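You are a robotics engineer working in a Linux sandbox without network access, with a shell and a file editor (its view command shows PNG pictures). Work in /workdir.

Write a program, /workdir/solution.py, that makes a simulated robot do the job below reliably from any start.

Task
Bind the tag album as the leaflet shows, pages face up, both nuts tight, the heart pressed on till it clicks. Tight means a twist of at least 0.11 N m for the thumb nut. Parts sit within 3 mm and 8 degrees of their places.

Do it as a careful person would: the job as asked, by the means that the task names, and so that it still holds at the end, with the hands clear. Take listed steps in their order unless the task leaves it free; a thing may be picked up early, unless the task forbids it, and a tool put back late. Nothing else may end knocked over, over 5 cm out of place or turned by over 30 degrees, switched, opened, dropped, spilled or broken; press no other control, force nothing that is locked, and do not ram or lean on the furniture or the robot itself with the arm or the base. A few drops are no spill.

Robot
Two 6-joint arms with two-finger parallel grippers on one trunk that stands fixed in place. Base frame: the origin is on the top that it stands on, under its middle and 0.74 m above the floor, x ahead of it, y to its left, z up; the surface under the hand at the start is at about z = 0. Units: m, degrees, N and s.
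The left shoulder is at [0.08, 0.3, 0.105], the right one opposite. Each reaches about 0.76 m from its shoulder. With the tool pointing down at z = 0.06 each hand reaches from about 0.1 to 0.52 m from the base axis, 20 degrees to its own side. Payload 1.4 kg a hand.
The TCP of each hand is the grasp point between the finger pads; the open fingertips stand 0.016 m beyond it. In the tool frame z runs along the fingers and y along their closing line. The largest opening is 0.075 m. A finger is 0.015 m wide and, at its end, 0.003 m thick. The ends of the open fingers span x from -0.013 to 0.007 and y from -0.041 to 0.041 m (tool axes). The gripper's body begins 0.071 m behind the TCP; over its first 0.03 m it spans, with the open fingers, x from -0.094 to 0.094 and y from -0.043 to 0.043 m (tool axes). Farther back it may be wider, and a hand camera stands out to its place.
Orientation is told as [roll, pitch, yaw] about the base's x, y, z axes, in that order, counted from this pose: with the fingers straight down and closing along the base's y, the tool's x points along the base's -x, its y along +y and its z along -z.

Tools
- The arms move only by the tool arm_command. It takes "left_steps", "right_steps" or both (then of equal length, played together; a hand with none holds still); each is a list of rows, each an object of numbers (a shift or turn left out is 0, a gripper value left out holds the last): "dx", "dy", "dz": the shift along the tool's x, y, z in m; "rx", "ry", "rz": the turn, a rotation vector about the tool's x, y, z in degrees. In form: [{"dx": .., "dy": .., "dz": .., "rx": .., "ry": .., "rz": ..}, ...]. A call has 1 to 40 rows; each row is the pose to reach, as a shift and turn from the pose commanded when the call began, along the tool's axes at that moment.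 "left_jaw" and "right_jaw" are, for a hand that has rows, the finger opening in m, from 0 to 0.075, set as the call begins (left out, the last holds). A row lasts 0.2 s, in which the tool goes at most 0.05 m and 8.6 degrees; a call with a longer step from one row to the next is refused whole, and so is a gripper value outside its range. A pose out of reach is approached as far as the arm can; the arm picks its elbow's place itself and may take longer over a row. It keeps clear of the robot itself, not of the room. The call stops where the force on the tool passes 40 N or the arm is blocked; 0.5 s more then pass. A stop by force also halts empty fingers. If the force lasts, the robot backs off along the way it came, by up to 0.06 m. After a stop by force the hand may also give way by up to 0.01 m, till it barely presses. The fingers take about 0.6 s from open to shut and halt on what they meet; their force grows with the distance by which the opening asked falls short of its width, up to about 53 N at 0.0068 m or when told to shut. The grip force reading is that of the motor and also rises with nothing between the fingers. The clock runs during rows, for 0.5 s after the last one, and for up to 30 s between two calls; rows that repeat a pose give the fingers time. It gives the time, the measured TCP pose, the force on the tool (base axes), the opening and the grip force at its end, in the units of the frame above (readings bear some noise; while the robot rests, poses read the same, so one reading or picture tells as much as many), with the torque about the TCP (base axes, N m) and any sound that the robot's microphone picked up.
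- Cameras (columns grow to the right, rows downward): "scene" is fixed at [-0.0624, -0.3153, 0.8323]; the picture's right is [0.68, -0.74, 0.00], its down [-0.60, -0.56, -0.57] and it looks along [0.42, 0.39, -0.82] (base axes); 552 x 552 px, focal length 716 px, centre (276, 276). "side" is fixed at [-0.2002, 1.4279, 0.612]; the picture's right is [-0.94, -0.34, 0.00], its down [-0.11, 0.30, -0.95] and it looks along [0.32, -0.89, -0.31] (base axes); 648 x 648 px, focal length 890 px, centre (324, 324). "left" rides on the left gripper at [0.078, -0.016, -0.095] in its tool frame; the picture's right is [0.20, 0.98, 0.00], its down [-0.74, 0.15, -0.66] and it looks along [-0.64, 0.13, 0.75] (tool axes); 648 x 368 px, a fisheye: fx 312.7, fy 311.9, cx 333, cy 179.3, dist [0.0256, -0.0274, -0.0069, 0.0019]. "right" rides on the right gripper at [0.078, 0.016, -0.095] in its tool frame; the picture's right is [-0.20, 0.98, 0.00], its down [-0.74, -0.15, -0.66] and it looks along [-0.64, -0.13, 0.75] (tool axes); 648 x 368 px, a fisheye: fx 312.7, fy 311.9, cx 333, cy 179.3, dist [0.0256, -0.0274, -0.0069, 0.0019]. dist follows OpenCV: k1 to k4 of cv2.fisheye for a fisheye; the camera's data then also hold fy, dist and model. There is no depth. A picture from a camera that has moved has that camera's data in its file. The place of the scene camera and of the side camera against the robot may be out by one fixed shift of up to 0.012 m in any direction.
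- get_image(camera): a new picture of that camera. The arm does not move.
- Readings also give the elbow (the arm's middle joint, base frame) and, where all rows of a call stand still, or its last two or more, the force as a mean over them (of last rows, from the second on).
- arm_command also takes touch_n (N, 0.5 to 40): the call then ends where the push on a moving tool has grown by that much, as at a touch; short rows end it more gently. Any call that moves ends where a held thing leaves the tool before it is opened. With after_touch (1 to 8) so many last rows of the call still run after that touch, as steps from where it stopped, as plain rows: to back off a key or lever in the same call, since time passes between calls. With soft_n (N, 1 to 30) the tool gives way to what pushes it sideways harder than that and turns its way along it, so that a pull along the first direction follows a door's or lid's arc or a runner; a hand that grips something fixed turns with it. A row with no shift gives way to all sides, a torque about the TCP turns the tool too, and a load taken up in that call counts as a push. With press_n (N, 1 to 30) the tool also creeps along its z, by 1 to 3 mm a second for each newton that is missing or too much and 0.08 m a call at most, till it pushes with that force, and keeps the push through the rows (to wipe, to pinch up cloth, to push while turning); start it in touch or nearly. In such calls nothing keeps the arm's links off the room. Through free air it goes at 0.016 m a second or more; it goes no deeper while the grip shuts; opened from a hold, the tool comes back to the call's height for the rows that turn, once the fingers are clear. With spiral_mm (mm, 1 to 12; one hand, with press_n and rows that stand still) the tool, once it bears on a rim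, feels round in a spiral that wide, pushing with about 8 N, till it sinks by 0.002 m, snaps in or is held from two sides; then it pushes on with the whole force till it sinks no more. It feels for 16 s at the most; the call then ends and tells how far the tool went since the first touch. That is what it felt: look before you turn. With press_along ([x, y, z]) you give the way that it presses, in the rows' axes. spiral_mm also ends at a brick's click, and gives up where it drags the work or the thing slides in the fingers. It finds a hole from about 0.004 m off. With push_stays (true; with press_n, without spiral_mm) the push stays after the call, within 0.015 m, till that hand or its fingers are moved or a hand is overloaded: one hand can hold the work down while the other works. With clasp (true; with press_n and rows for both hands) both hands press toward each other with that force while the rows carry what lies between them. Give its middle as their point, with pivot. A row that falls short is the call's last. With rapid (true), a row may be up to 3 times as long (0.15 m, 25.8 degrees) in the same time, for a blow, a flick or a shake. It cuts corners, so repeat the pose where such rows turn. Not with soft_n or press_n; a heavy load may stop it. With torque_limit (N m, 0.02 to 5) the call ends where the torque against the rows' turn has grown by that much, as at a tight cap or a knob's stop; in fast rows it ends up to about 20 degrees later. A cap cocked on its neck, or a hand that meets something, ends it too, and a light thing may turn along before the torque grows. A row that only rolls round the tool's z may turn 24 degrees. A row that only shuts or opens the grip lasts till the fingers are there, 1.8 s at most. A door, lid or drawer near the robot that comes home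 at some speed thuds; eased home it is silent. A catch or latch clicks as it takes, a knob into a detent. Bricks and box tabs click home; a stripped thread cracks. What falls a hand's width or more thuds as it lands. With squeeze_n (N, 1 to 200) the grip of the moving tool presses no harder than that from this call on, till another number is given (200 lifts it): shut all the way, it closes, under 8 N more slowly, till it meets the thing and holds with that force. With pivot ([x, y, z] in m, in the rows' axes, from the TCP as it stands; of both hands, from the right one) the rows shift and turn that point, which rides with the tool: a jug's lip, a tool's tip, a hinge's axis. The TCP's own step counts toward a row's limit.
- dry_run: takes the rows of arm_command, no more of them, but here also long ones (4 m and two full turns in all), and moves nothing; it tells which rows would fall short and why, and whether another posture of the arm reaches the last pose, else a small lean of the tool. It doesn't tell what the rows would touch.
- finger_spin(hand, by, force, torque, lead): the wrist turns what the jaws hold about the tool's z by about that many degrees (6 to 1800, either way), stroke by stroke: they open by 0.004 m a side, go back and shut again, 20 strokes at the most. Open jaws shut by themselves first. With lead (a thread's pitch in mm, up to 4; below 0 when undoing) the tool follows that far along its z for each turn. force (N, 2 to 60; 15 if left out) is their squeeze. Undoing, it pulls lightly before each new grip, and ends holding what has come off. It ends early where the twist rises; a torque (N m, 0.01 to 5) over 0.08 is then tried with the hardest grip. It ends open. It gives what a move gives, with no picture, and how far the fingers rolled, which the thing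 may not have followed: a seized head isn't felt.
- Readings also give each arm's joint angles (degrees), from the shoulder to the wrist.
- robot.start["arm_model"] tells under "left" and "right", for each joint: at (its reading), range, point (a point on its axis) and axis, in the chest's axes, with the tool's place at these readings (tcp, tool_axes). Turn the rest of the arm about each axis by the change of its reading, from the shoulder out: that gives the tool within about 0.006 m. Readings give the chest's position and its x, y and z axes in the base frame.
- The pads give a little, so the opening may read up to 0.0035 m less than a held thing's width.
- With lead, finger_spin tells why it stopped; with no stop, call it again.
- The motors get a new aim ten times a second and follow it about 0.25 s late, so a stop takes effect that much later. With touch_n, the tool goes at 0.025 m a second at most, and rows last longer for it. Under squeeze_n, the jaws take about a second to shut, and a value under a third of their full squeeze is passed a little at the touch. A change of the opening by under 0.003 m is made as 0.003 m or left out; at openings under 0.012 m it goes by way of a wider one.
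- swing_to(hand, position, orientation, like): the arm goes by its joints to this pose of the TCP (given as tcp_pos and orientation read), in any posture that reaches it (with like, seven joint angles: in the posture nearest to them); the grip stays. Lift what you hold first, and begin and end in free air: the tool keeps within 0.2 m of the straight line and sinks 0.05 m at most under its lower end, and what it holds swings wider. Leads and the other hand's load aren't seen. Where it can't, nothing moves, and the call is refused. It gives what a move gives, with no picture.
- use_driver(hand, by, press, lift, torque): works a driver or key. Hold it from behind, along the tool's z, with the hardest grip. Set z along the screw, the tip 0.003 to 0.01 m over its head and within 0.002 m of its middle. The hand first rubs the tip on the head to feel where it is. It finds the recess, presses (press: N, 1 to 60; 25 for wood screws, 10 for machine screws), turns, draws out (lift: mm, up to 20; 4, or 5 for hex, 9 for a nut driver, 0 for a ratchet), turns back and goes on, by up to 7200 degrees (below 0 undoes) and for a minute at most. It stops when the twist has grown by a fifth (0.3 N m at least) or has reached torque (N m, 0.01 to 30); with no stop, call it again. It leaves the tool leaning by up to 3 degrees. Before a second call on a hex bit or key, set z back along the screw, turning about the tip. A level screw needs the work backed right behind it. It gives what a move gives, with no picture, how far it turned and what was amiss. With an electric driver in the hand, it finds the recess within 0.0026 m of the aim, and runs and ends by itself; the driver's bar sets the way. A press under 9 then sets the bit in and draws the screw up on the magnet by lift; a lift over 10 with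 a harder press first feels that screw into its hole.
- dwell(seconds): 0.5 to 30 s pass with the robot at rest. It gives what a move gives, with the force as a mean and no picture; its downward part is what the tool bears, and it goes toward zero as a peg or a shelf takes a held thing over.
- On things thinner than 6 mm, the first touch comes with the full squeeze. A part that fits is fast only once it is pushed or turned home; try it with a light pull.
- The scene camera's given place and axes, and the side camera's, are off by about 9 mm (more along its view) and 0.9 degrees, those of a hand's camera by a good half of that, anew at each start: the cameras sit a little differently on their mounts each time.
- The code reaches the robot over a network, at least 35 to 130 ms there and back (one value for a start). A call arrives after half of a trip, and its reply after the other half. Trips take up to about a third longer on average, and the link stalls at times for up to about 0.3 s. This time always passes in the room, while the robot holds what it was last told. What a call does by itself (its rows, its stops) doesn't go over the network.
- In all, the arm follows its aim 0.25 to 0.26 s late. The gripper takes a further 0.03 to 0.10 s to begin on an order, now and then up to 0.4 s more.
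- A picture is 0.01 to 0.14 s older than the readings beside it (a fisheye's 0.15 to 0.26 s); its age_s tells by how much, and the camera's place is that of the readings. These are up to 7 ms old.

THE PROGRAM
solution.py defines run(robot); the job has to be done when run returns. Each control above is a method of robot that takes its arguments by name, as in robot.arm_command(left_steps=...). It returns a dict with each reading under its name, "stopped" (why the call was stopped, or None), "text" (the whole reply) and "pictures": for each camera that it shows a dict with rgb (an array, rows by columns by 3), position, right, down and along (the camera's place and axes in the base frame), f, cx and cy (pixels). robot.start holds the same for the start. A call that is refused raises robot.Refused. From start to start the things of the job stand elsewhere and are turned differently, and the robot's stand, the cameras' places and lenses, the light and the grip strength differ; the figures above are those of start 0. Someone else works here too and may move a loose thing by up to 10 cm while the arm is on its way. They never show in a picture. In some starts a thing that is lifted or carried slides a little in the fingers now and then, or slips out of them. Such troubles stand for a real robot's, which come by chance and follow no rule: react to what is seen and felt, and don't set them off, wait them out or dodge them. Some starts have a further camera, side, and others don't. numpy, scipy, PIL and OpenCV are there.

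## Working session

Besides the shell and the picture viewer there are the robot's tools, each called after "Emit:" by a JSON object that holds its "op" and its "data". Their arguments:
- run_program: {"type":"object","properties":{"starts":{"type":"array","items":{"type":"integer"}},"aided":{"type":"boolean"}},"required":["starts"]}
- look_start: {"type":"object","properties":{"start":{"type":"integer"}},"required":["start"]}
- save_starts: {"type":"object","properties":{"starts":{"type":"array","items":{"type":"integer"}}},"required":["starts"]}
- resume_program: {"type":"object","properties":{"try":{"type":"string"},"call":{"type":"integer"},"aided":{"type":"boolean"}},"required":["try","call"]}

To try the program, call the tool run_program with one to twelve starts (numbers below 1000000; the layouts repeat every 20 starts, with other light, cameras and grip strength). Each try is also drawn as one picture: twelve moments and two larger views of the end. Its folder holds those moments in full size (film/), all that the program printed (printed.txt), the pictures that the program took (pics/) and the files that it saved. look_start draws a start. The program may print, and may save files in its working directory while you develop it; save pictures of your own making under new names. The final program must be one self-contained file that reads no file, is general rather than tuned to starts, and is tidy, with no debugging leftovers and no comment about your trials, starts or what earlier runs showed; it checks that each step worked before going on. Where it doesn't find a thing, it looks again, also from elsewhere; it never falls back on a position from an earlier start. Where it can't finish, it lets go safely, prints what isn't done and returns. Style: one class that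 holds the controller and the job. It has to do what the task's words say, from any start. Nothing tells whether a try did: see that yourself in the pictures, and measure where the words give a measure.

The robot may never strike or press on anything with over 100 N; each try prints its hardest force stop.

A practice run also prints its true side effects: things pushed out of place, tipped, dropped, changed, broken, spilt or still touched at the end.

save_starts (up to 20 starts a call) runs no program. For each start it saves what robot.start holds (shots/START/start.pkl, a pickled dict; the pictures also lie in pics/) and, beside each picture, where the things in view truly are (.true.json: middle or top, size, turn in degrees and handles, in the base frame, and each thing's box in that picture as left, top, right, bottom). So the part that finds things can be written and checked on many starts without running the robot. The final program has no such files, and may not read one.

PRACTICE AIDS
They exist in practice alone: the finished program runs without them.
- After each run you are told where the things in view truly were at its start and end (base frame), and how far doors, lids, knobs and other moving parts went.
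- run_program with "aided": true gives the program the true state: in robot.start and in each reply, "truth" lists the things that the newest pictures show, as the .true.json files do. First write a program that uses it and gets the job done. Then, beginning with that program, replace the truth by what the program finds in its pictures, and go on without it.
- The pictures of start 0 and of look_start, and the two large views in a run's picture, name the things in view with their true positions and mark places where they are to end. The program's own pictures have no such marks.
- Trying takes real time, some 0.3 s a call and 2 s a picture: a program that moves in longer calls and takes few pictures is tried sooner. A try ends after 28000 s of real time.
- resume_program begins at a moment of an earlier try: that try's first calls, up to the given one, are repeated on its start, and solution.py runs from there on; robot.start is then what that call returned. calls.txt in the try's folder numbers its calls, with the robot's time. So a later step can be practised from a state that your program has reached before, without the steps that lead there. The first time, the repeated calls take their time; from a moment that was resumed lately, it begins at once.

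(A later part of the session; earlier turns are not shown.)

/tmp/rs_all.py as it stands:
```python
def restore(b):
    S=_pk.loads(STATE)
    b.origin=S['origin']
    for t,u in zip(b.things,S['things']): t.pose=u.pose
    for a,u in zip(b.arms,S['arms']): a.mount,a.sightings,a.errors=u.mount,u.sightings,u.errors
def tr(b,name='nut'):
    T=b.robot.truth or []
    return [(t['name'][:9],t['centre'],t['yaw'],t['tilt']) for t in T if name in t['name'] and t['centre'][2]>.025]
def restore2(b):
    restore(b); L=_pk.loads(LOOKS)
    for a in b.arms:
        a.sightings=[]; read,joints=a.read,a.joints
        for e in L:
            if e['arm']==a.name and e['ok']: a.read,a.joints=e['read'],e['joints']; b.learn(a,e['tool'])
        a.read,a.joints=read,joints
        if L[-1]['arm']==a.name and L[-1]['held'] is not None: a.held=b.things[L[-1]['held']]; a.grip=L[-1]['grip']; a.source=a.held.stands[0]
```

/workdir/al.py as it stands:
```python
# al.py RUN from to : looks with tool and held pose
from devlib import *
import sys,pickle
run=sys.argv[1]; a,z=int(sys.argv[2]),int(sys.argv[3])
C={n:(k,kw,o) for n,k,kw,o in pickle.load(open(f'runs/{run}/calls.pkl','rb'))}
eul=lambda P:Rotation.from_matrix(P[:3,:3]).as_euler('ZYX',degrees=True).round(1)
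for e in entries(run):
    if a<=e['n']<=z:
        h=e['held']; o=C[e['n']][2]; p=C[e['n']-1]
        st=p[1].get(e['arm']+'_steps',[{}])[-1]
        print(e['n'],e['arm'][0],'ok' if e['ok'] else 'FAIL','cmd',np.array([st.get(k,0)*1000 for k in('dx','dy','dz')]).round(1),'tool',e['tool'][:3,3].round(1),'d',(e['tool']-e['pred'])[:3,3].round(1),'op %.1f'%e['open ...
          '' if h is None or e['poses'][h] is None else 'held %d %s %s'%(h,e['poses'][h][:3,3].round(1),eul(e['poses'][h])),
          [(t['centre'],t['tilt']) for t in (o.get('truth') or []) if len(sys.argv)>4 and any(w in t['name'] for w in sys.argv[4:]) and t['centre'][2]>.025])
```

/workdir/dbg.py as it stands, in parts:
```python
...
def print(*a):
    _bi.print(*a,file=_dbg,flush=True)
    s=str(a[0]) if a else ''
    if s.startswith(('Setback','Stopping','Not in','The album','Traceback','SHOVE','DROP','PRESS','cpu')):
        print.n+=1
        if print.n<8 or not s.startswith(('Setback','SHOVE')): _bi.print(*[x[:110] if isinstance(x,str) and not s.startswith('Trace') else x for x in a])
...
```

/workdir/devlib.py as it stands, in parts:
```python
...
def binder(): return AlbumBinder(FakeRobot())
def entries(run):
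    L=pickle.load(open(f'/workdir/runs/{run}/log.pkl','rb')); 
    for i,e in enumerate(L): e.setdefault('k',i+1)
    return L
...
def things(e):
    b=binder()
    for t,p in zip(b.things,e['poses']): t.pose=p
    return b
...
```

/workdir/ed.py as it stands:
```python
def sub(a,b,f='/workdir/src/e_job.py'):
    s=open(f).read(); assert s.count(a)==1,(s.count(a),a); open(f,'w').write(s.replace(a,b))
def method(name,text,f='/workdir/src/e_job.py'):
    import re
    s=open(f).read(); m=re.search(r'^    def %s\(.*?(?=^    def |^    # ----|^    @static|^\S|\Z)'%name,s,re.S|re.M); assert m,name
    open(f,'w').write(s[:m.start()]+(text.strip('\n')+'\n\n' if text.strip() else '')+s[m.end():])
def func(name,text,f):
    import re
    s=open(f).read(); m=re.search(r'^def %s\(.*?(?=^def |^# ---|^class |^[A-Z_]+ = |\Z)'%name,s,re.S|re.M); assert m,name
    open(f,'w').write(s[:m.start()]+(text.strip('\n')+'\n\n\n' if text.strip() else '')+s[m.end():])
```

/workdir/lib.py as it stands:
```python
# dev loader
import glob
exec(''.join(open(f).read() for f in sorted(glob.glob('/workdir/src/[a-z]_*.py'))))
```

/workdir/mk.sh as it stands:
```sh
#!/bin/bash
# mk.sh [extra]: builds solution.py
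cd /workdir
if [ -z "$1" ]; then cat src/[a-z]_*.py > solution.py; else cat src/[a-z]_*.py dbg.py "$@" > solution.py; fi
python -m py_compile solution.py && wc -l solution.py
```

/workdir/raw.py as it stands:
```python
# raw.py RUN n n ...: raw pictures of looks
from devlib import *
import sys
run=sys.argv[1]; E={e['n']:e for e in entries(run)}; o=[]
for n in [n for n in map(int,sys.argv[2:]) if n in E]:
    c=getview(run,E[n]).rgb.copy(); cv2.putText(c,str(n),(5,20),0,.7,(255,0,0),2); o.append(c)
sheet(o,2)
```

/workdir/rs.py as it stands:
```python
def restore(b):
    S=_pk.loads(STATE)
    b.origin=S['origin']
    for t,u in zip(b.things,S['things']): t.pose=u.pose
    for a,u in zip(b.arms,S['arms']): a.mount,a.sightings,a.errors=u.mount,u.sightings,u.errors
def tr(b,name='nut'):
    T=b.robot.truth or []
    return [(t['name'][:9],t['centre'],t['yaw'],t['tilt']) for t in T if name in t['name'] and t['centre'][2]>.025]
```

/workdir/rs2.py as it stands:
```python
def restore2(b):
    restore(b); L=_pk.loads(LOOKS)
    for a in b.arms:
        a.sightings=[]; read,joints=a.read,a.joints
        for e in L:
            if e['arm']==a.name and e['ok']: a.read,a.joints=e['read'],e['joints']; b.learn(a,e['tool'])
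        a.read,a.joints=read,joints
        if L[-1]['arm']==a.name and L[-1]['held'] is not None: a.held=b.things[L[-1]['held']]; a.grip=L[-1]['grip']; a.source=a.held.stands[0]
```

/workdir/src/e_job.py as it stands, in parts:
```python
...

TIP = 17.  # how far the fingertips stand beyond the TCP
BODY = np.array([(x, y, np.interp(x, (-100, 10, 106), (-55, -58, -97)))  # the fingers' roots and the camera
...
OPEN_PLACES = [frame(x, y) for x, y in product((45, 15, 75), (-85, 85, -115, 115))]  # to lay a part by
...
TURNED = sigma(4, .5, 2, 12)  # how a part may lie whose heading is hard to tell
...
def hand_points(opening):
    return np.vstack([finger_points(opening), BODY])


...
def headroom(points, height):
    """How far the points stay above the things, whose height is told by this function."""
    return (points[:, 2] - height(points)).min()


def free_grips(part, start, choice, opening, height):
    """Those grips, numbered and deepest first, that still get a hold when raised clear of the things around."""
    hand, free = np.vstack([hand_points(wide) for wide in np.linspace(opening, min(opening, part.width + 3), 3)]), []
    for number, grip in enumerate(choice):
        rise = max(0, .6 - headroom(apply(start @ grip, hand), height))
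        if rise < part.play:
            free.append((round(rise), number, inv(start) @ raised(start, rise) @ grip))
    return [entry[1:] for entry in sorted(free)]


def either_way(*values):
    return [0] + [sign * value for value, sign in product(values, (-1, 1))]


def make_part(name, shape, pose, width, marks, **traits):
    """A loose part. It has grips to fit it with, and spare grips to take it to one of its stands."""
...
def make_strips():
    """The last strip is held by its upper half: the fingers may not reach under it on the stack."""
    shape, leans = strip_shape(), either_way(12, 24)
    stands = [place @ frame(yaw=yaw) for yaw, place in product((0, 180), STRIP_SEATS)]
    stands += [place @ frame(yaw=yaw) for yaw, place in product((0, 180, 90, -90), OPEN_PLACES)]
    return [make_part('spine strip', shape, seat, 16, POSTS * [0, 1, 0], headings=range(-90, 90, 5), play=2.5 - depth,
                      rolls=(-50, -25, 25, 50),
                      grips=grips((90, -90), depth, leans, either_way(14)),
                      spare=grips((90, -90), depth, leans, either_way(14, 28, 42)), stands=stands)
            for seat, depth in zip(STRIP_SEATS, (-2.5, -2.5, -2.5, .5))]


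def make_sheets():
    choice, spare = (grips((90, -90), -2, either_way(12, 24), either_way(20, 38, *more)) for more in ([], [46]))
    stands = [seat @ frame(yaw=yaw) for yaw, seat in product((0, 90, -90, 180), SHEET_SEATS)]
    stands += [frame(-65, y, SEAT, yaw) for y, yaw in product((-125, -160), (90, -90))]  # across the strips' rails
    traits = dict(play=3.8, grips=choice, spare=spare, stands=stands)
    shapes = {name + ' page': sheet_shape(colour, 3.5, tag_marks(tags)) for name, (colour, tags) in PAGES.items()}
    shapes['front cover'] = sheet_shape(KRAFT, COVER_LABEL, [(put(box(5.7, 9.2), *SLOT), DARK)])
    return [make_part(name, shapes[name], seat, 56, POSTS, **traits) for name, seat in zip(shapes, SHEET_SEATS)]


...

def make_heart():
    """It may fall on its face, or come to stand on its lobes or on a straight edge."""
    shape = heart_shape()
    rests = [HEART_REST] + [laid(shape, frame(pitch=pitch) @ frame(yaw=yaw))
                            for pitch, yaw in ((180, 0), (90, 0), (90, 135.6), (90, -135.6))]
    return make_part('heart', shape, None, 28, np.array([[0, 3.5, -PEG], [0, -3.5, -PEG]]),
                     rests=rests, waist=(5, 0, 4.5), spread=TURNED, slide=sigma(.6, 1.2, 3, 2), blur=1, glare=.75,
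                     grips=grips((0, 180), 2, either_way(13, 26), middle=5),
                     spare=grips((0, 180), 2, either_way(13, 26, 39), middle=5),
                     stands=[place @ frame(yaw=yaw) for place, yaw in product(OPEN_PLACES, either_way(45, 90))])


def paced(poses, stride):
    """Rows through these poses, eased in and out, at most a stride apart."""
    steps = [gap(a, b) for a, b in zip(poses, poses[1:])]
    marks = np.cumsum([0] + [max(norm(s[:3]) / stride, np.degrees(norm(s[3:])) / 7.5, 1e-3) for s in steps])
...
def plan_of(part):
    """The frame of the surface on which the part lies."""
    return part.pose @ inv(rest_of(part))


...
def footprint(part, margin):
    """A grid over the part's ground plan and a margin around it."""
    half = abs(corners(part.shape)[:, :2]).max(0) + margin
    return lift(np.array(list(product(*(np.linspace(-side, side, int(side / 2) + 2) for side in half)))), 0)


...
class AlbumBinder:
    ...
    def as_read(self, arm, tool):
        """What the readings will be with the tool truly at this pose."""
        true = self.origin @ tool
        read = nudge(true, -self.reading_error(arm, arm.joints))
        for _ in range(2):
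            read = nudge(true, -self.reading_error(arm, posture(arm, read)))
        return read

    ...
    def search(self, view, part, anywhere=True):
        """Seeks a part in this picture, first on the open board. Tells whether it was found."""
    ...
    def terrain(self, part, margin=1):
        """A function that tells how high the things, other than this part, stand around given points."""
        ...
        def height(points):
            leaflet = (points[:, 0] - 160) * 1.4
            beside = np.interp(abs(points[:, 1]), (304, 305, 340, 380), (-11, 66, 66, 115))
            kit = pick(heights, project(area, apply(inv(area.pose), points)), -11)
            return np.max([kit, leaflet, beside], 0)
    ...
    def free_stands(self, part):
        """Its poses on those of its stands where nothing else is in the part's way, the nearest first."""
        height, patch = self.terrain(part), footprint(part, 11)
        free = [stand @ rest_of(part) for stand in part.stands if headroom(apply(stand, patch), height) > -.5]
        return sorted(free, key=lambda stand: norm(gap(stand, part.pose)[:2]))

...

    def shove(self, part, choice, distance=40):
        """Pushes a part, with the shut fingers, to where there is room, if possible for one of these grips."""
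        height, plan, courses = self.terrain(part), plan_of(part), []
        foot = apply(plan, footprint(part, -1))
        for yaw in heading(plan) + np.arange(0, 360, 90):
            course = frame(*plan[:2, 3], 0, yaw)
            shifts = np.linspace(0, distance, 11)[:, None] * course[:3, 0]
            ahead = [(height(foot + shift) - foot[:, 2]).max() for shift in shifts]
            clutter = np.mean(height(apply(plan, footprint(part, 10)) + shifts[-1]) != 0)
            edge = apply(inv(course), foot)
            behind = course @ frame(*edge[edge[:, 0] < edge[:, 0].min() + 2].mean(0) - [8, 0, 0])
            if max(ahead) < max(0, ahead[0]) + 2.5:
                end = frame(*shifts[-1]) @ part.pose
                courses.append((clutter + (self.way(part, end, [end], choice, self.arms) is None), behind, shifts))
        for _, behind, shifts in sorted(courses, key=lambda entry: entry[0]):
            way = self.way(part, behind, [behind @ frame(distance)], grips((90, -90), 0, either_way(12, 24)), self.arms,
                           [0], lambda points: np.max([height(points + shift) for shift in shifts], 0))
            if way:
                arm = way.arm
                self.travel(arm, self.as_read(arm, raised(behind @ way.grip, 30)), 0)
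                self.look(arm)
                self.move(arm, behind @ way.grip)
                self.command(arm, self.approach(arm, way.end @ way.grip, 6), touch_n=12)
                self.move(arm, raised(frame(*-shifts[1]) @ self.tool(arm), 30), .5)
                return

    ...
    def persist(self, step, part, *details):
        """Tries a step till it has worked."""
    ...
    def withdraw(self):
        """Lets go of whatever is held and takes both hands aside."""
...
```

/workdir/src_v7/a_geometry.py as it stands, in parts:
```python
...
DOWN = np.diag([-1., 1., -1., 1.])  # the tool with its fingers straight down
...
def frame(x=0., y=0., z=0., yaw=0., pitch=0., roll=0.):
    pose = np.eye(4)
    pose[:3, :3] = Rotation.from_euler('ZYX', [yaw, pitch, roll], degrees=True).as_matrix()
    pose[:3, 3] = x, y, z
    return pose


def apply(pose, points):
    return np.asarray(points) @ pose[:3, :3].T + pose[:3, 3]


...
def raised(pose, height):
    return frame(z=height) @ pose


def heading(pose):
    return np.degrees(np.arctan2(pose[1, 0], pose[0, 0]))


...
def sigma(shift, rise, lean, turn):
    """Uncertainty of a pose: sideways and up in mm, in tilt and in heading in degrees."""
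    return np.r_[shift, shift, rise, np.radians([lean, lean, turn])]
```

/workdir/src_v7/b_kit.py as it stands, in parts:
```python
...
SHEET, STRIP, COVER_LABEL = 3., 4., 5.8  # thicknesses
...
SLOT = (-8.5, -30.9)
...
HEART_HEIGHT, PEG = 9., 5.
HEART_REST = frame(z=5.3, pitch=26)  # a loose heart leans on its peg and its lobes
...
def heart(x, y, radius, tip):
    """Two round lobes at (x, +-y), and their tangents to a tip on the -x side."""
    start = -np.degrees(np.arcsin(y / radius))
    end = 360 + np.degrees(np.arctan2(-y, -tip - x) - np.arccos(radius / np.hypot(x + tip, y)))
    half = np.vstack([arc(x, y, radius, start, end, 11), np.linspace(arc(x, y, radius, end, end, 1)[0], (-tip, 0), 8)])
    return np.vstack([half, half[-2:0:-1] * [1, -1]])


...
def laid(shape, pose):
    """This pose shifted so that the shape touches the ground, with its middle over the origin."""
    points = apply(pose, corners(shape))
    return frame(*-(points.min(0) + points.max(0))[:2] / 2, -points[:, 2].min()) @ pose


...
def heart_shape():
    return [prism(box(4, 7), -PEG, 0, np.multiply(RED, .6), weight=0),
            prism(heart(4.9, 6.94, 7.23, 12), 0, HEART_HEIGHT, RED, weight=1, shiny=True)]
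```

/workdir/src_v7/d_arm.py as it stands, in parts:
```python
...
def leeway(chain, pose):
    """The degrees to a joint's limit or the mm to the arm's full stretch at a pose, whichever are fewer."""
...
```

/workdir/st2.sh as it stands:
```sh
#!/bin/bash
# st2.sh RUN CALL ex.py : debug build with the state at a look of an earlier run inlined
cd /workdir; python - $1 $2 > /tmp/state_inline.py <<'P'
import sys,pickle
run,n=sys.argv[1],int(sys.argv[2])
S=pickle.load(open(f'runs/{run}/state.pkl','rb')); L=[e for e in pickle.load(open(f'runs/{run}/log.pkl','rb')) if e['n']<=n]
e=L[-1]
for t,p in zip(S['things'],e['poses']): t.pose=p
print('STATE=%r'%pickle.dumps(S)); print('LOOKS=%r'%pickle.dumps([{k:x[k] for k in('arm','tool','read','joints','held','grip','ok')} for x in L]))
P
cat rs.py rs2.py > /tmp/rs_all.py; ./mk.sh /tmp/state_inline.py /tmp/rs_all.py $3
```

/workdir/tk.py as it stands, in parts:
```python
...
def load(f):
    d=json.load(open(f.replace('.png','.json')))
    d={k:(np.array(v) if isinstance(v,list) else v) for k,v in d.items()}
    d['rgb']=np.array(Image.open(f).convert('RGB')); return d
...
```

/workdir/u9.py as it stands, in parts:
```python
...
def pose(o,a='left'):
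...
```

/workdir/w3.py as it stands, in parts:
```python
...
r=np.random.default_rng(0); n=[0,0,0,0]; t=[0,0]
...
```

```bash
cd /workdir; cat > /tmp/e.py <<'E'
from ed import *
sub("rise = max(0, .6 - headroom(apply(start @ grip, hand), height))","rise = max(0, -.5 - headroom(apply(start @ grip, hand), height))")
sub("TIP = 17.  # how far the fingertips stand beyond the TCP","TIP = 17.  # how far the fingertips stand beyond the TCP, with a mm to spare")
sub("traits = dict(play=3.8,","traits = dict(play=2.8,")
sub("play=2.5 - depth,","play=1.5 - depth,")
E
PYTHONPATH=. python /tmp/e.py; grep -n -A40 "== heart" runs/051_start66/debug.txt | cut -c1-170; grep -n "heart" runs/051_start66/debug.txt | head -3 | cut -c1-150;  grep -n -A14 "== green" runs/051_start55/debug.txt | cut -c1-150 | head -5; grep -n -A12 "search 84 green" runs/051_start55/debug.txt | cut -c1-150; grep -n -B4 -A6 "does not lie flat" runs/051_start55/debug.txt | cut -c1-150
```

```text
36:== heart call 557 t 1348
37-  search 559 heart (array([122.4 , -15.04,   5.3 ]), -143, 0, 'rest', 0)
38-SHOVE 600 heart
39-  after 602
40-Setback: the heart is out of reach [602].
41-  search 604 heart (array([122.4 , -15.03,   5.3 ]), -144, 0, 'rest', 0)
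42-SHOVE 645 heart
43-  after 647
44-Setback: the heart is out of reach [647].
45-  search 649 heart (array([115.64, -16.04,  10.08]), -146, 16, 'rest', 0)
46-TAKE 657 heart right 44 [ 5. -0. 19.] [180.   0.   0.] ()
47-  search 668 heart (array([122.15, -16.08,   5.3 ]), -144, 0, 'rest', 0)
48-Setback: the fingers have not closed on the heart [670].
49-  search 673 heart (array([118.23,  -3.24,   5.3 ]), -160, 0, 'rest', 0)
50-SHOVE 714 heart
51-  after 723
52-Setback: the heart is out of reach [723].
53-  search 726 heart (array([133.69, -25.55,   5.3 ]), -125, 0, 'rest', 0)
54-TAKE 732 heart right 44 [ 1.9  0.  18.9] [180.  13.   0.] ()
55-  search 738 heart (array([133.73, -25.64,   5.3 ]), -126, 0, 'rest', 0)
56-  held: opening 27.2 grip [ 3.5 -0.4 18.3] [-179.   10.   -1.]
57-LAYBY 741 heart [ 75.  -85.    5.3] -45.00000000000001
58-TAKE 747 heart right 44 [-1.1 -0.  19.7] [  0. -26.  -0.] ()
59-  search 756 heart (array([ 78.12, -83.93,   5.3 ]), -46, 0, 'rest', 0)
60-   [783 arm_command] None | right joints allow a turn about the tool's z of: [70.0, -170.0] / heard: snap
61-The album is bound.
62-cpu 153.324145424 t 1666.8
3:  search 5 heart (array([121.73, -15.08,   5.3 ]), -142, 0, 'rest', 0)
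36:== heart call 557 t 1348
37:  search 559 heart (array([122.4 , -15.04,   5.3 ]), -143, 0, 'rest', 0)
8:== green page call 53 t 155
9-TAKE 56 green page left 72 [ 0.  0. 15.] [-90.   0.   0.] ()
10-   [64 arm_command] stopped in row 5 (left hand): the held thing left the tool; the commanded pose is now the measured one | left joints allow a tu
11-Setback: the left arm was stopped: stopped in row 5 (left hand): the held thing left the tool; the commanded pose is now the measured one [64].
12-  search 67 green page (array([  4.52, 197.04,   8.  ]), 0, 0, 'rest', 0)
18:  search 84 green page (array([-28.8 ,  10.19,  26.93]), 0, 45, 'rest', 0)
19-SHOVE 89 green page
20-  after 102
21-Setback: the green page is out of reach [102].
22-  search 105 green page (array([-39.9 ,   8.98,  22.51]), -1, 36, 'rest', 0)
23-TAKE 107 green page right 72 [  0.4 -17.1  15.5] [90. 12.  0.] ()
24-  dips 2
25-== spine strip call 142 t 401
26-TAKE 144 spine strip right 32 [ 0.   0.  14.5] [-90.   0.   0.] ()
27-  dips 2
28-== blue page call 174 t 479
29-TAKE 177 blue page left 72 [ 0. 20. 15.] [-90.   0.   0.] ()
30-   [183 arm_command] stopped in row 7 (left hand): the held thing left the tool; the commanded pose is now the measured one | left joints allow a t
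40-  dips 3
41-== spine strip call 270 t 742
42-TAKE 273 spine strip right 32 [ 0.   0.  17.5] [-90.   0.   0.] ()
43-  dips 9
44:Setback: the spine strip does not lie flat on the stack [329].
45-TAKE 331 spine strip right 32 [ 0.  -0.  17.5] [-90.   0.   0.] (0,)
46-  dips 2
47-== front cover call 348 t 930
48-TAKE 350 front cover right 72 [ 0.  0. 15.] [90.  0.  0.] ()
49-   [358 arm_command] stopped in row 17 (right hand): the held thing left the tool; the commanded pose is now the measured one | right joints allow 
50-Setback: the right arm was stopped: stopped in row 17 (right hand): the held thing left the tool; the commanded pose is now the measured one [358].
```

```bash
cd /workdir; grep -h "TAKE.*heart\|LAYBY.*heart" runs/04[0-9]_start{26,46}/debug.txt 2>/dev/null| cut -c1-120; cat > w15.py <<'E'
from devlib import *
import sys
eu=lambda g:Rotation.from_matrix((g@DOWN)[:3,:3]).as_euler('ZYX',degrees=True).round()
def at(run,n):
    b=binder(); S=pickle.load(open(f'runs/{run}/state.pkl','rb')); b.arms=S['arms']; b.origin=S['origin']; b.keeps_clear=lambda *a:True
    e=[e for e in entries(run) if e['n']<=n][-1]
    for t,p in zip(b.things,e['poses']): t.pose=p
    return b
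if __name__=='__main__':
    b=at('051_start66',560); h=b.heart; H=b.terrain(h)
    print(b.origin[:3,3],heading(b.origin))
    for i,g in enumerate(h.spare):
        fr=[len(free_grips(h,h.pose,[g],o,H)) for o in (44,37)]
        lw=[]
        for a in b.arms:
            try: lw.append(round(min(leeway(a.chain,raised(b.as_read(a,h.pose@g),u)) for u in (0,25)),1))
            except Setback: lw.append(None)
        print(eu(g),eu(h.pose@g),fr,lw)
E
python w15.py
```

```text
TAKE 616 heart right 44 [ 1.9 -0.  18.9] [180.  13.   0.] ()
LAYBY 628 heart [ 45.  -85.    5.3] -45.00000000000001
TAKE 642 heart right 44 [ 5. -0. 19.] [180.   0.   0.] ()
LAYBY 655 heart [ 45.  -85.    5.3] -89.99999999999999
TAKE 662 heart right 44 [ 5. -0. 19.] [-0.  0.  0.] ()
TAKE 647 heart right 44 [ 1.9  0.  18.9] [180.  13.   0.] ()
TAKE 658 heart right 44 [ 5.  0. 19.] [180.   0.   0.] ()
LAYBY 672 heart [ 75.  -85.    5.3] -89.99999999999999
TAKE 679 heart right 44 [ 1.9 -0.  19.8] [  0. -13.  -0.] ()
[363.89 -35.33  11.  ] -1.995022917680845
[0. 0. 0.] [-143.   26.   -0.] [0, 0] [-180, np.float64(-53.1)]
[180.   0.   0.] [ 37. -26.   0.] [0, 0] [None, np.float64(43.1)]
[  0. -13.   0.] [-143.   13.   -0.] [1, 1] [-180, np.float64(-53.0)]
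[180. -13.   0.] [ 37. -39.   0.] [0, 0] [-180, np.float64(67.3)]
[ 0. 13.  0.] [-143.   39.   -0.] [0, 0] [-180, np.float64(-53.6)]
[180.  13.   0.] [ 37. -13.   0.] [0, 0] [None, np.float64(10.5)]
[  0. -26.   0.] [-143.   -0.   -0.] [1, 1] [None, np.float64(-53.4)]
[180. -26.   0.] [ 37. -52.   0.] [0, 0] [-180, np.float64(60.0)]
[ 0. 26.  0.] [-143.   52.   -0.] [0, 0] [-180, np.float64(-54.7)]
[180.  26.   0.] [37.  0.  0.] [0, 0] [None, None]
[  0. -39.   0.] [-143.  -13.   -0.] [0, 0] [None, -180]
[180. -39.   0.] [ 37. -65.   0.] [0, 0] [-180, np.float64(46.6)]
[ 0. 39.  0.] [-143.   65.   -0.] [0, 0] [-180, np.float64(-56.3)]
[180.  39.   0.] [37. 13.  0.] [0, 0] [None, None]
```

```bash
cd /workdir; cat > /tmp/q.py <<'E'
from w15 import *
b=at('051_start66',560); h=b.heart; H=b.terrain(h)
for g in h.spare[1:8:2]:
    for o in (44,37,31):
        P=hand_points(o); Q=apply(h.pose@g,P); r=Q[:,2]-H(Q); k=r.argmin()
        print(eu(h.pose@g),o,round(r[k],1),P[k],Q[k])
print(h.pose[:3,3])
E
PYTHONPATH=. python /tmp/q.py; python raw.py 051_start66 559 659 661 663 665 668 670 >/dev/null; python al.py 051_start66 557 760 | cut -c1-120 | head -30
```

```text
559 r ok cmd [ 39.4  35.3 -31.1] tool [  5.9 -84.7 124.4] d [ 1.2  0.1 -0.7] op 75.1  []
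604 r ok cmd [-59.1 271.4  43.6] tool [  29.9 -116.2  124. ] d [ 0.1 -0.2  0.5] op 75.1  []
649 r ok cmd [ -6.7 324.7  31.8] tool [ -7.8 -50.6 125.4] d [ 0.4 -0.4 -0.2] op 75.1  []
659 r ok cmd [-96.3   1.  103.8] tool [108.9 -25.2  52.5] d [-0.5  1.1  0.1] op 43.9  []
661 r ok cmd [ 7.5 -8.7 23.9] tool [111.5 -27.9  24.8] d [ 0.5 -0.3  0.1] op 43.9  []
663 r ok cmd [ 3.  -1.6 -0.4] tool [111.2 -30.4  27.1] d [0.1 0.2 0.1] op 43.9  []
665 r ok cmd [ 3.3 -0.3  2.5] tool [109.7 -30.   22.1] d [ 0.1  1.2 -0.1] op 43.9  []
667 r ok cmd [ 2.  -0.8  0.4] tool [109.6 -35.6  22.5] d [ 1.  -2.7 -0.2] op 43.9  []
673 r ok cmd [ 67.2  62.5 -83.9] tool [  4.  -84.5 124.9] d [ 0.3  0.2 -0.1] op 75.1  []
720 r ok cmd [-81.6 417.5 124.6] tool [105.8  14.2  48.6] d [-0.3 -0.5 -0.1] op 0.0  []
726 r ok cmd [ 95.6 -54.1 -78.6] tool [  25.2 -107.4  124.3] d [ 0.3  0.4 -0.2] op 74.5  []
734 r ok cmd [-97.2 -28.4 107.2] tool [128.6 -34.4  46.8] d [ 0.1 -0.7 -0.2] op 44.5  []
736 r ok cmd [ 4.5  1.4 24.6] tool [129.1 -32.4  22.7] d [ 0.  -0.1  0.1] op 44.5  []
738 r ok cmd [0.9 0.2 0.5] tool [127.3 -33.7  20.9] d [ 0.  -0.3  0.5] op 44.5  []
741 r ok cmd [ -3.7  -0.3 -21.6] tool [127.8 -34.3  45.5] d [ 0.1  0.5 -0.2] op 27.2 held 15 [134.1 -26.   30. ] [-127. 
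750 r ok cmd [0.2 0.  5.3] tool [ 80.3 -86.4  50.3] d [-0.6  3.9  0.9] op 44.2  []
752 r ok cmd [-3.6  0.7 26.4] tool [ 84.4 -89.3  21.9] d [-0.   0.1 -0.1] op 44.2  []
754 r ok cmd [ 0.2 -0.5 -0.9] tool [ 83.8 -90.   24.7] d [ 0.3 -0.5  0.3] op 44.2  []
756 r ok cmd [0.7 0.2 0.7] tool [ 83.8 -89.6  24.2] d [-0.   0.2 -0. ] op 44.2  []
759 r ok cmd [ -0.5  -0.6 -22.6] tool [ 83.4 -92.4  44.7] d [ 0.  -2.5 -0.3] op 26.9 held 15 [ 77.9 -86.7  25.7] [-46.2 Traceback (most recent call last):
  File "/tmp/q.py", line 1, in <module>
    from w15 import *
  File "/workdir/w15.py", line 1, in <module>
    from devlib import *
  File "/workdir/devlib.py", line 1, in <module>
    from lib import *
  File "/workdir/lib.py", line 3, in <module>
    exec(''.join(open(f).read() for f in sorted(glob.glob('/workdir/src/[a-z]_*.py'))))
    ~~~~^^^^^^^^^^^^^^^^^^^^^^^^^^^^^^^^^^^^^^^^^^^^^^^^^^^^^^^^^^^^^^^^^^^^^^^^^^^^^^^
  File "<string>", line 11, in <module>
ModuleNotFoundError: No module named 'cv2'
```

```bash
cd /workdir; cp /tmp/q.py q.py; python q.py
```

```text
[ 37. -26.   0.] 44 -5.9 [ 5.5 24.1 17. ] [99.7  -1.93  2.49]
[ 37. -26.   0.] 37 -5.5 [ 5.58 20.78 16.5 ] [101.46  -4.76   2.91]
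[ 37. -26.   0.] 31 -2.4 [ 5.72 18.73 13.  ] [101.36  -7.4    5.99]
[ 37. -39.   0.] 44 -5.5 [ 5.5 24.1 17. ] [100.29  -1.49   2.85]
[ 37. -39.   0.] 37 -4.5 [ 5.72 21.12 15.5 ] [101.18  -4.54   3.88]
[ 37. -39.   0.] 31 -2.6 [ 5.72 18.73 13.  ] [101.35  -7.4    5.82]
[ 37. -13.   0.] 44 -4.7 [ 5.5 24.1 17. ] [98.77 -2.62  3.66]
[ 37. -13.   0.] 37 -4.7 [ 5.5 20.6 17. ] [100.87  -5.42   3.66]
[ 37. -13.   0.] 31 -0.9 [ 5.72 18.73 13.  ] [101.1  -7.6   7.5]
[ 37. -52.   0.] 44 -20.1 [ 75.1   46.   -84.45] [-10.38 -56.96  10.93]
[ 37. -52.   0.] 37 -20.1 [ 75.1   46.   -84.45] [-10.38 -56.96  10.93]
[ 37. -52.   0.] 31 -20.1 [ 75.1   46.   -84.45] [-10.38 -56.96  10.93]
[122.4  -15.04   5.3 ]
```

```bash
cd /workdir; cat > e_.py <<'E'
from ed import *
func('make_heart','''def make_heart():
    """It may fall on its face, or come to stand on its lobes or on a straight edge.

    Its last spare grips take it by such an edge and the opposite lobe.
    """
    shape, leans, edge = heart_shape(), either_way(13, 26, 39), 45.6
    rests = [HEART_REST] + [laid(shape, frame(pitch=pitch) @ frame(yaw=yaw))
                            for pitch, yaw in ((180, 0), (90, 0), (90, 90 + edge), (90, -90 - edge))]
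    slanted = [frame(1.4, -3.5 * side, 0, edge * side) @ grip for grip in grips((0, 180), 2, leans) for side in (1, -1)]
    return make_part('heart', shape, None, 27, np.array([[0, 3.5, -PEG], [0, -3.5, -PEG]]),
                     rests=rests, waist=(5, 0, 4.5), spread=TURNED, slide=sigma(.6, 1.2, 3, 2), blur=1, glare=.75,
                     grips=grips((0, 180), 2, either_way(13, 26), middle=5),
                     spare=grips((0, 180), 2, leans, middle=5) + slanted,
                     stands=[place @ frame(yaw=yaw) for place, yaw in product(OPEN_PLACES, either_way(45, 90))])
''','src/e_job.py')
sub("height, plan, courses = self.terrain(part), plan_of(part), []","height, with_part, plan, courses = self.terrain(part), self.terrain(None), plan_of(part), []")
sub(".mean(0) - [8, 0, 0])",".mean(0) - [12, 0, 0])")
sub("""            way = self.way(part, behind, [behind @ frame(distance)], grips((90, -90), 0, either_way(12, 24)), self.arms,
                           [0], lambda points: np.max([height(points + shift) for shift in shifts], 0))
""","""            way = self.way(part, behind, [behind @ frame(distance)], touches, self.arms, [0],
                           lambda points: np.max([with_part(points), *(height(points + s) for s in shifts)], 0))
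""")
sub("        foot = apply(plan, footprint(part, -1))\n        for yaw in heading(plan)","        foot, touches = apply(plan, footprint(part, -1)), grips((90, -90, 180, 0), 0, either_way(12, 24))\n        for yaw in heading(plan)")
sub("def shove(self, part, choice, distance=40):","def shove(self, part, choice, distance=44):")
E
python e_.py; cat ed.py | head -30; cat > q.py <<'E'
from w15 import *
b=at('051_start66',560); h=b.heart; H=b.terrain(h)
for st in b.free_stands(h)[:3]:
    w=b.way(h,h.pose,[st],h.spare,b.arms); print(st[:2,3],None if w is None else (w.arm.name,w.opening,eu(w.grip),eu(h.pose@w.grip),w.grip[:3,3]))
ow=b.way
def way(*a):
    r=ow(*a); print('way',a[1][:3,3],round(heading(a[1])),None if r is None else (r.arm.name,eu(r.grip),r.grip[:3,3])); return r if len(a)<6 else None
b.way=way; b.shove(h,h.spare)
for run,n,i in (('051_start55',85,9),('048_start45',106,10)):
    b=at(run,n); ow=b.way; b.way=way; print(run); b.shove(b.things[i],b.things[i].spare)
E
python q.py
```

```text
def sub(a,b,f='/workdir/src/e_job.py'):
    s=open(f).read(); assert s.count(a)==1,(s.count(a),a); open(f,'w').write(s.replace(a,b))
def method(name,text,f='/workdir/src/e_job.py'):
    import re
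    s=open(f).read(); m=re.search(r'^    def %s\(.*?(?=^    def |^    # ----|^    @static|^\S|\Z)'%name,s,re.S|re.M); assert m,name
    open(f,'w').write(s[:m.start()]+(text.strip('\n')+'\n\n' if text.strip() else '')+s[m.end():])
def func(name,text,f):
    import re
    s=open(f).read(); m=re.search(r'^def %s\(.*?(?=^def |^# ---|^class |^[A-Z_]+ = |\Z)'%name,s,re.S|re.M); assert m,name
    open(f,'w').write(s[:m.start()]+(text.strip('\n')+'\n\n\n' if text.strip() else '')+s[m.end():])
[ 75. -85.] None
[ 75. -85.] None
[ 75. -85.] None
way [ 87.17 -41.41   5.3 ] -143 ('right', array([180.,   0.,   0.]), array([ 5.,  0., 19.]))
way [140.91  -1.19  -0.  ] -143 ('right', array([180., -24.,   0.]), array([ 5.69, -0.  , 17.77]))
051_start55
way [-29.16  54.19  26.93] 0 ('right', array([90., 12.,  0.]), array([ 0.  , 22.91, 14.92]))
way [-72.8    9.83  26.93] 0 ('right', array([90., 12.,  0.]), array([ 0.  ,  2.91, 14.92]))
way [-28.44 -33.81  26.93] 0 ('right', array([90., 12.,  0.]), array([  0.  , -43.09,  14.92]))
way [ 2.38 10.44 45.94] -180 ('left', array([ 90., -12.,   0.]), array([ 0.  , -2.91, 17.77]))
way [-28.46 -56.81  27.14] 90 ('left', array([180., -12.,   0.]), array([ 2.91, -0.  , 17.77]))
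way [-29.13  77.19  26.72] -90 ('right', array([180., -12.,   0.]), array([ 2.91,  0.  , 17.77]))
048_start45
way [-51. 200.   8.] 0 ('left', array([90.,  0.,  0.]), array([ 0.,  0., 15.]))
way [-95. 244.   8.] 0 ('left', array([90.,  0.,  0.]), array([ 0.,  0., 15.]))
way [-139.  200.    8.] 0 ('left', array([90.,  0.,  0.]), array([ 0.,  0., 15.]))
way [-95. 156.   8.] 0 ('left', array([90.,  0.,  0.]), array([ 0.,  0., 15.]))
way [-134.  200.    8.] 0 ('left', array([90.,  0.,  0.]), array([ 0.,  0., 17.]))
way [-95. 267.   8.] -90 ('left', array([90.,  0.,  0.]), array([ 0.,  0., 17.]))
way [-95. 133.   8.] 90 ('left', array([-90.,   0.,   0.]), array([ 0.,  0., 17.]))
way [-56. 200.   8.] 180 ('left', array([90.,  0.,  0.]), array([ 0.,  0., 17.]))
```

```bash
cd /workdir; cat > q.py <<'E'
from w15 import *
b=at('051_start66',560); h=b.heart; H=b.terrain(h); a=b.arms[1]
for g in h.spare[14:]:
    try: lw=round(min(leeway(a.chain,raised(b.as_read(a,h.pose@g),u)) for u in (0,25)),1)
    except Setback: lw=None
    if lw is None or lw<0: continue
    P=np.vstack([hand_points(o) for o in (36,33,30)]); Q=apply(h.pose@g,P); r=Q[:,2]-H(Q); k=r.argmin()
    print(eu(g),eu(h.pose@g),lw,round(r[k],1),P[k],Q[k])
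E
python q.py
```

```text
[-134.    0.    0.] [ 85. -18. -19.] 45.5 -8.5 [ 2.05 19.05 17.  ] [100.66 -12.12  -0.11]
[134.   0.   0.] [-12. -18.  19.] 44.4 -1.5 [  5.5 -20.1  17. ] [115.75 -37.04  -1.5 ]
[-134.  -13.    0.] [ 90. -30. -21.] 60.6 -8.6 [ 3.77 19.58 17.  ] [ 99.96 -13.04  -0.22]
[134. -13.   0.] [-17. -30.  21.] 63.4 -2.3 [ 95.7  -23.   -92.82] [-19.08 -40.73  41.25]
[-134.   13.   -0.] [ 81.  -6. -18.] 27.8 -8.0 [ 2.05 19.05 17.  ] [100.34 -12.92   0.4 ]
[134.  13.   0.] [-8. -6. 18.] 21.6 -0.3 [  5.5 -20.1  17. ] [114.71 -37.35  -0.27]
[-134.  -26.    0.] [ 97. -42. -25.] 63.7 -9.3 [ 5.5 20.1 17. ] [ 99.56 -13.44  -0.92]
[134. -26.  -0.] [-23. -42.  25.] 65.5 -36.4 [106. -46. -97.] [-36.16 -49.83   0.43]
[-134.  -39.    0.] [106. -54. -32.] 50.3 -31.8 [106.  46. -97.] [  55.28 -156.55  -31.83]
[134. -39.   0.] [-32. -54.  32.] 54.8 -69.2 [ 95.7  -46.   -92.82] [-23.51 -42.45 -25.67]
```

```bash
cd /workdir; cat > q.py <<'E'
from w15 import *
import time
def plan(b,h,ends):
    w=b.way(h,h.pose,ends,h.grips,b.arms)
    if w: return 'direct'
    suitable=(s for s in b.free_stands(h) if b.way(h,s,ends,h.grips,b.arms))
    for k,st in enumerate(islice(suitable,20)):
        w=b.way(h,h.pose,[st],h.spare,b.arms)
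        if w: return 'via%d %s %d %s %s'%(k,st[:2,3],heading(st),w.arm.name,eu(w.grip))
b=at('051_start66',560); h=b.heart
goal=b.cover.pose@frame(*SLOT,SHEET+COVER_LABEL)
t=time.time(); print(plan(b,h,[goal]),time.time()-t)
p=h.pose
for yaw in range(-180,180,20):
    h.pose=frame(*p[:2,3],0,yaw)@HEART_REST; t=time.time(); print(yaw,plan(b,h,[goal]),round(time.time()-t,1))
E
python q.py
```

```text
via2 [ 75. -85.] -89 right [134.   0.   0.] 1.4835457801818848
-180 via1 [ 75. -85.] -45 right [180.  13.   0.] 1.6
-160 via1 [ 75. -85.] -45 right [180.  13.   0.] 1.1
-140 via2 [ 75. -85.] -89 right [134.   0.   0.] 1.4
-120 via0 [ 75. -85.] 0 right [ 46. -26.  -0.] 0.6
-100 via0 [ 75. -85.] 0 right [ 46. -39.   0.] 0.7
-80 direct 0.1
-60 via0 [ 75. -85.] 0 right [ 46. -39.   0.] 0.4
-40 via0 [ 75. -85.] 0 right [ 46. -39.   0.] 0.3
-20 via0 [ 75. -85.] 0 right [ 46. -39.   0.] 0.3
0 None 8.5
20 via3 [ 75. -85.] 89 left [-46. -39.  -0.] 2.3
40 via3 [ 75. -85.] 89 left [-46. -39.  -0.] 2.3
60 via3 [ 75. -85.] 89 left [-46. -39.  -0.] 2.9
80 via3 [ 75. -85.] 89 left [-134.  -13.    0.] 2.9
100 via1 [ 75. -85.] -45 right [180.  39.   0.] 1.0
120 via3 [ 75. -85.] 89 left [180. -13.   0.] 3.2
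140 direct 0.0
160 via1 [ 75. -85.] -45 right [180.  13.   0.] 1.8
```

```bash
cd /workdir; nproc; cat > w16.py <<'E'
from w15 import *
import time,re
run=sys.argv[1]; txt=open(f'runs/{run}/debug.txt').read(); n=int(re.search(r'== heart call (\d+)',txt)[1])
b=at(run,n+3); rng=np.random.default_rng(1)
def plan(h,ends,arms):
    w=b.way(h,h.pose,ends,h.grips,arms)
    if w: return 'd'
    suitable=(s for s in b.free_stands(h) if b.way(h,s,ends,h.grips,arms))
    for k,st in enumerate(islice(suitable,20)):
        if b.way(h,h.pose,[st],h.spare,b.arms): return 'v'
class Stop(Exception): pass
def shove(h):
    def tr(*a): raise Stop
    b.travel=tr
    try: b.shove(h,h.spare)
    except Stop: return 's'
    return 'X'
h=b.heart; goal=b.cover.pose@frame(*SLOT,SHEET+COVER_LABEL); H=b.terrain(h); out=''; bad=[]
while len(out)<50:
    p=frame(rng.uniform(0,142),rng.uniform(-170,170),0,rng.uniform(-180,180))
    if H(apply(p,footprint(h,2))).max()>0: continue
    h.pose=p@HEART_REST; r=plan(h,[goal],b.arms) or shove(h); out+=r
    if r in 'sX': bad.append((r,*p[:2,3].round().astype(int).tolist(),round(heading(p))))
print(run,b.origin[:2,3].round(),{c:out.count(c) for c in 'dvsX'},bad)
E
for r in 051_start66 051_start67 051_start71 051_start62 051_start57 051_start59; do OMP_NUM_THREADS=1 python w16.py $r > /tmp/w16_$r.txt 2>&1 & done; cat > ex19.py <<'E'
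VERBOSE=False
def main(b):
    restore2(b); b.heart.glimpsed=True
    b.persist(b.pin,b.heart); b.withdraw(); _bi.print(open('debug.txt').read()[:1500])
E
./st2.sh 051_start66 557 ex19.py; wait; cat /tmp/w16_*
```

```text
2
1896 solution.py
051_start57 [264.  16.] {'d': 45, 'v': 4, 's': 1, 'X': 0} [('s', 137, 76, 15)]
051_start59 [321. 169.] {'d': 30, 'v': 20, 's': 0, 'X': 0} []
051_start62 [273. 172.] {'d': 33, 'v': 17, 's': 0, 'X': 0} []
051_start66 [364. -35.] {'d': 25, 'v': 24, 's': 1, 'X': 0} [('s', 137, 76, 15)]
051_start67 [364.  14.] {'d': 22, 'v': 27, 's': 1, 'X': 0} [('s', 137, 76, 15)]
051_start71 [382. 128.] {'d': 23, 'v': 24, 's': 3, 'X': 0} [('s', 135, -64, -28), ('s', 137, 76, 15), ('s', 137, -119, -6)]
```

Emit:
{"op": "resume_program", "data": {"try": "051_start66", "call": 557}}

```text
start 66: the program ran to its end; ended at 1486 s after 55 calls; force stops 0; side effects: none; picture: runs/053_start66/film.png
truly, at the start (base frame, m): spine strip middle [0.307, -0.145, 0.021], turned 0.0 degrees; album page middle [0.377, 0.17, 0.022], turned -90.0 degrees; spine strip middle [0.307, -0.191, 0.021], turned 0.0 degrees; album page middle [0.277, 0.17, 0.022], turned -90.0 degrees; spine strip middle [0.307, -0.237, 0.021], turned 0.0 degrees; album page middle [0.472, 0.17, 0.022], turned -90.0 degrees; spine strip middle [0.307, -0.283, 0.021], turned 0.0 degrees; album front cover middle [0.467, -0.225, 0.023], turned -90.0 degrees; thumb nut middle [0.367, 0.062, 0.017], turned 151.0 degrees; thumb nut middle [0.502, -0.091, 0.017], turned 30.0 degrees; heart brad middle [0.493, -0.045, 0.018], turned 126.0 degrees; yellow t-shirt middle [0.364, 0.383, 0.037], its own corners (two of the hem, then the upper outer ends) [[0.378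, 0.334, 0.005], [0.318, 0.352, 0.006], [0.277, 0.381, 0.005], [0.377, 0.418, 0.006]], the middle of its top edge [0.318, 0.365, 0.051], 18% lying open; t-shirt basket middle [0.352, 0.38, 0.033], turned 0.0 degrees; folded teal t-shirt middle [0.332, -0.434, 0.03], turned -89.0 degrees; folded teal t-shirt middle [0.338, -0.429, 0.01], turned -91.0 degrees; album kit board middle [0.372, -0.03, 0.01], turned -90.0 degrees
truly, at the end (base frame, m): spine strip middle [0.355, -0.03, 0.015], turned 90.0 degrees; album page middle [0.336, -0.03, 0.021], turned -90.0 degrees; spine strip middle [0.355, -0.029, 0.022], turned 90.0 degrees; album page middle [0.337, -0.029, 0.028], turned -90.0 degrees; spine strip middle [0.356, -0.029, 0.029], turned 90.0 degrees; album page middle [0.337, -0.029, 0.035], turned -90.0 degrees; spine strip middle [0.356, -0.029, 0.036], turned 90.0 degrees; album front cover middle [0.337, -0.029, 0.043], turned -90.0 degrees; thumb nut middle [0.356, 0.01, 0.047], turned 164.0 degrees; thumb nut middle [0.356, -0.07, 0.047], turned 88.0 degrees; heart brad middle [0.329, -0.06, 0.049], turned -89.0 degrees; folded teal t-shirt middle [0.332, -0.434, 0.03], turned -89.0 degrees; yellow t-shirt middle [0.364, 0.383, 0.037], its own corners (two of the hem, then the upper outer ends) [[0.378, 0.334, 0.005], [0.318, 0.352, 0.006], [0.277, 0.381, 0.005], [0.377, 0.418, 0.006]], the middle of its top edge [0.318, 0.365, 0.051], 18% lying open; t-shirt basket middle [0.352, 0.38, 0.033], turned 0.0 degrees; folded teal t-shirt middle [0.338, -0.429, 0.01], turned -91.0 degrees; red tape gun middle [0.161, 0.67, 0.029], turned 0.0 degrees
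== heart call 0 t 0
  search 3 heart (array([122.37, -15.02,   5.3 ]), -143, 0, 'rest', 0)
TAKE 11 heart right 43 [ 0.5  3.5 20.9] [134.   0.   0.] ()
LAYBY 18 heart [ 75.  -85.    5.3] -89.99999999999999
TAKE 24 heart right 43 [ 1.9  0.  19.8] [  0. -13.  -0.] ()
   [50 arm_command] None | right joints allow a turn about the tool's z of: [80.0, -160.0] / heard: snap

cpu 7.468556002 t 1485.8
```

```bash
cd /workdir; cat ex13.py; cat evs.py; awk 'length>120' src/*.py
```

```text
VERBOSE=False
import random as _rd
class Dropper(Dev):
    """practice: drop each part once on its way"""
    done=[]; armed=False
    def bring(self,arm,goal):
        if not any(p is arm.held for p in self.done): self.done.append(arm.held); self.armed=True
        return super().bring(arm,goal)
    def settle(self,arm,rows,*a,**k):
        if self.armed:
            self.armed=False; part=arm.held
            k=int(len(rows)*_rd.uniform(.25,1.0))
            if not self.command(arm,rows[:k])['stopped']:
                self.command(arm,(rows[k:k+2] or rows[-1:]),part.width+5); self.command(arm,[arm.aim]*3,0)
            print('DROP',self.robot.n,part.name,k,len(rows),self.tool(arm)[:3,3])
            raise Setback('dropped on purpose')
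        return super().settle(arm,rows,*a,**k)
Dev=Dropper
def main(b):
    _rd.seed(int(abs(b.arms[0].read[0,3]*100)))
    b.run()
# evs.py [word]: offline search over the test set
from devlib import *
import sys,time,collections
from multiprocessing import Pool
cv2.setNumThreads(1)
S=[s for s in pickle.load(open('set.pkl','rb')) if (len(sys.argv)<2 or s['word'] in sys.argv[1:]) and not (s['run']=='037_start9' and s['n']>345)]
def one(s):
    e={e['n']:e for e in entries(s['run'])}[s['n']]
    try: v=getview(s['run'],e)
    except Exception: return None
    b=things(e); t=b.things[s['h']]; t.pose=None; t.setbacks=1; t0=time.process_time()
    r=b.search(v,t); dt=time.process_time()-t0
    if s['truth'] is None: return ('none-ok' if not r else 'phantom?',dt,t.pose)
    c=s['truth'][0]
    if r: return ('ok' if norm((apply(t.pose,[0,0,3])-c)[:2])<5 and abs(apply(t.pose,[0,0,3])[2]-c[2])<7 else 'WRONG',dt,t.pose)
    px=project(v,apply(inv(v.pose),np.array([c])))
    return ('hidden' if pick(v.hidden,px,True)[0] else 'MISS',dt,None)
with Pool(2) as p: R=p.map(one,S,1)
cnt=collections.Counter()
for s,r in zip(S,R):
    if r is None: continue
    cnt[s['word'],r[0]]+=1
    tt=None if s['truth'] is None else min(s['truth'][1]['tilt'],180-s['truth'][1]['tilt'])
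    if r[0] in('WRONG','MISS','phantom?') or r[0]=='ok' and s['word'] in('nut','heart') and (tilt(r[2])>40 or r[2][2,2]<0 or tt>40): print(s['run'],s['n'],s['h'],r[0],None if s['truth'] is None else (s['truth'][0].round(),s['truth'][1].get('tilt')),'' if r[2] is None else (r[2][:3,3].round(),round(heading(r[2])),round(tilt(r[2]))))
print(sorted(cnt.items())); print('cpu mean %.1f max %.1f'%(np.mean([r[1] for r in R if r]),max(r[1] for r in R if r)))
```

```bash
cd /workdir; ./mk.sh ex13.py
```

```text
1895 solution.py
```

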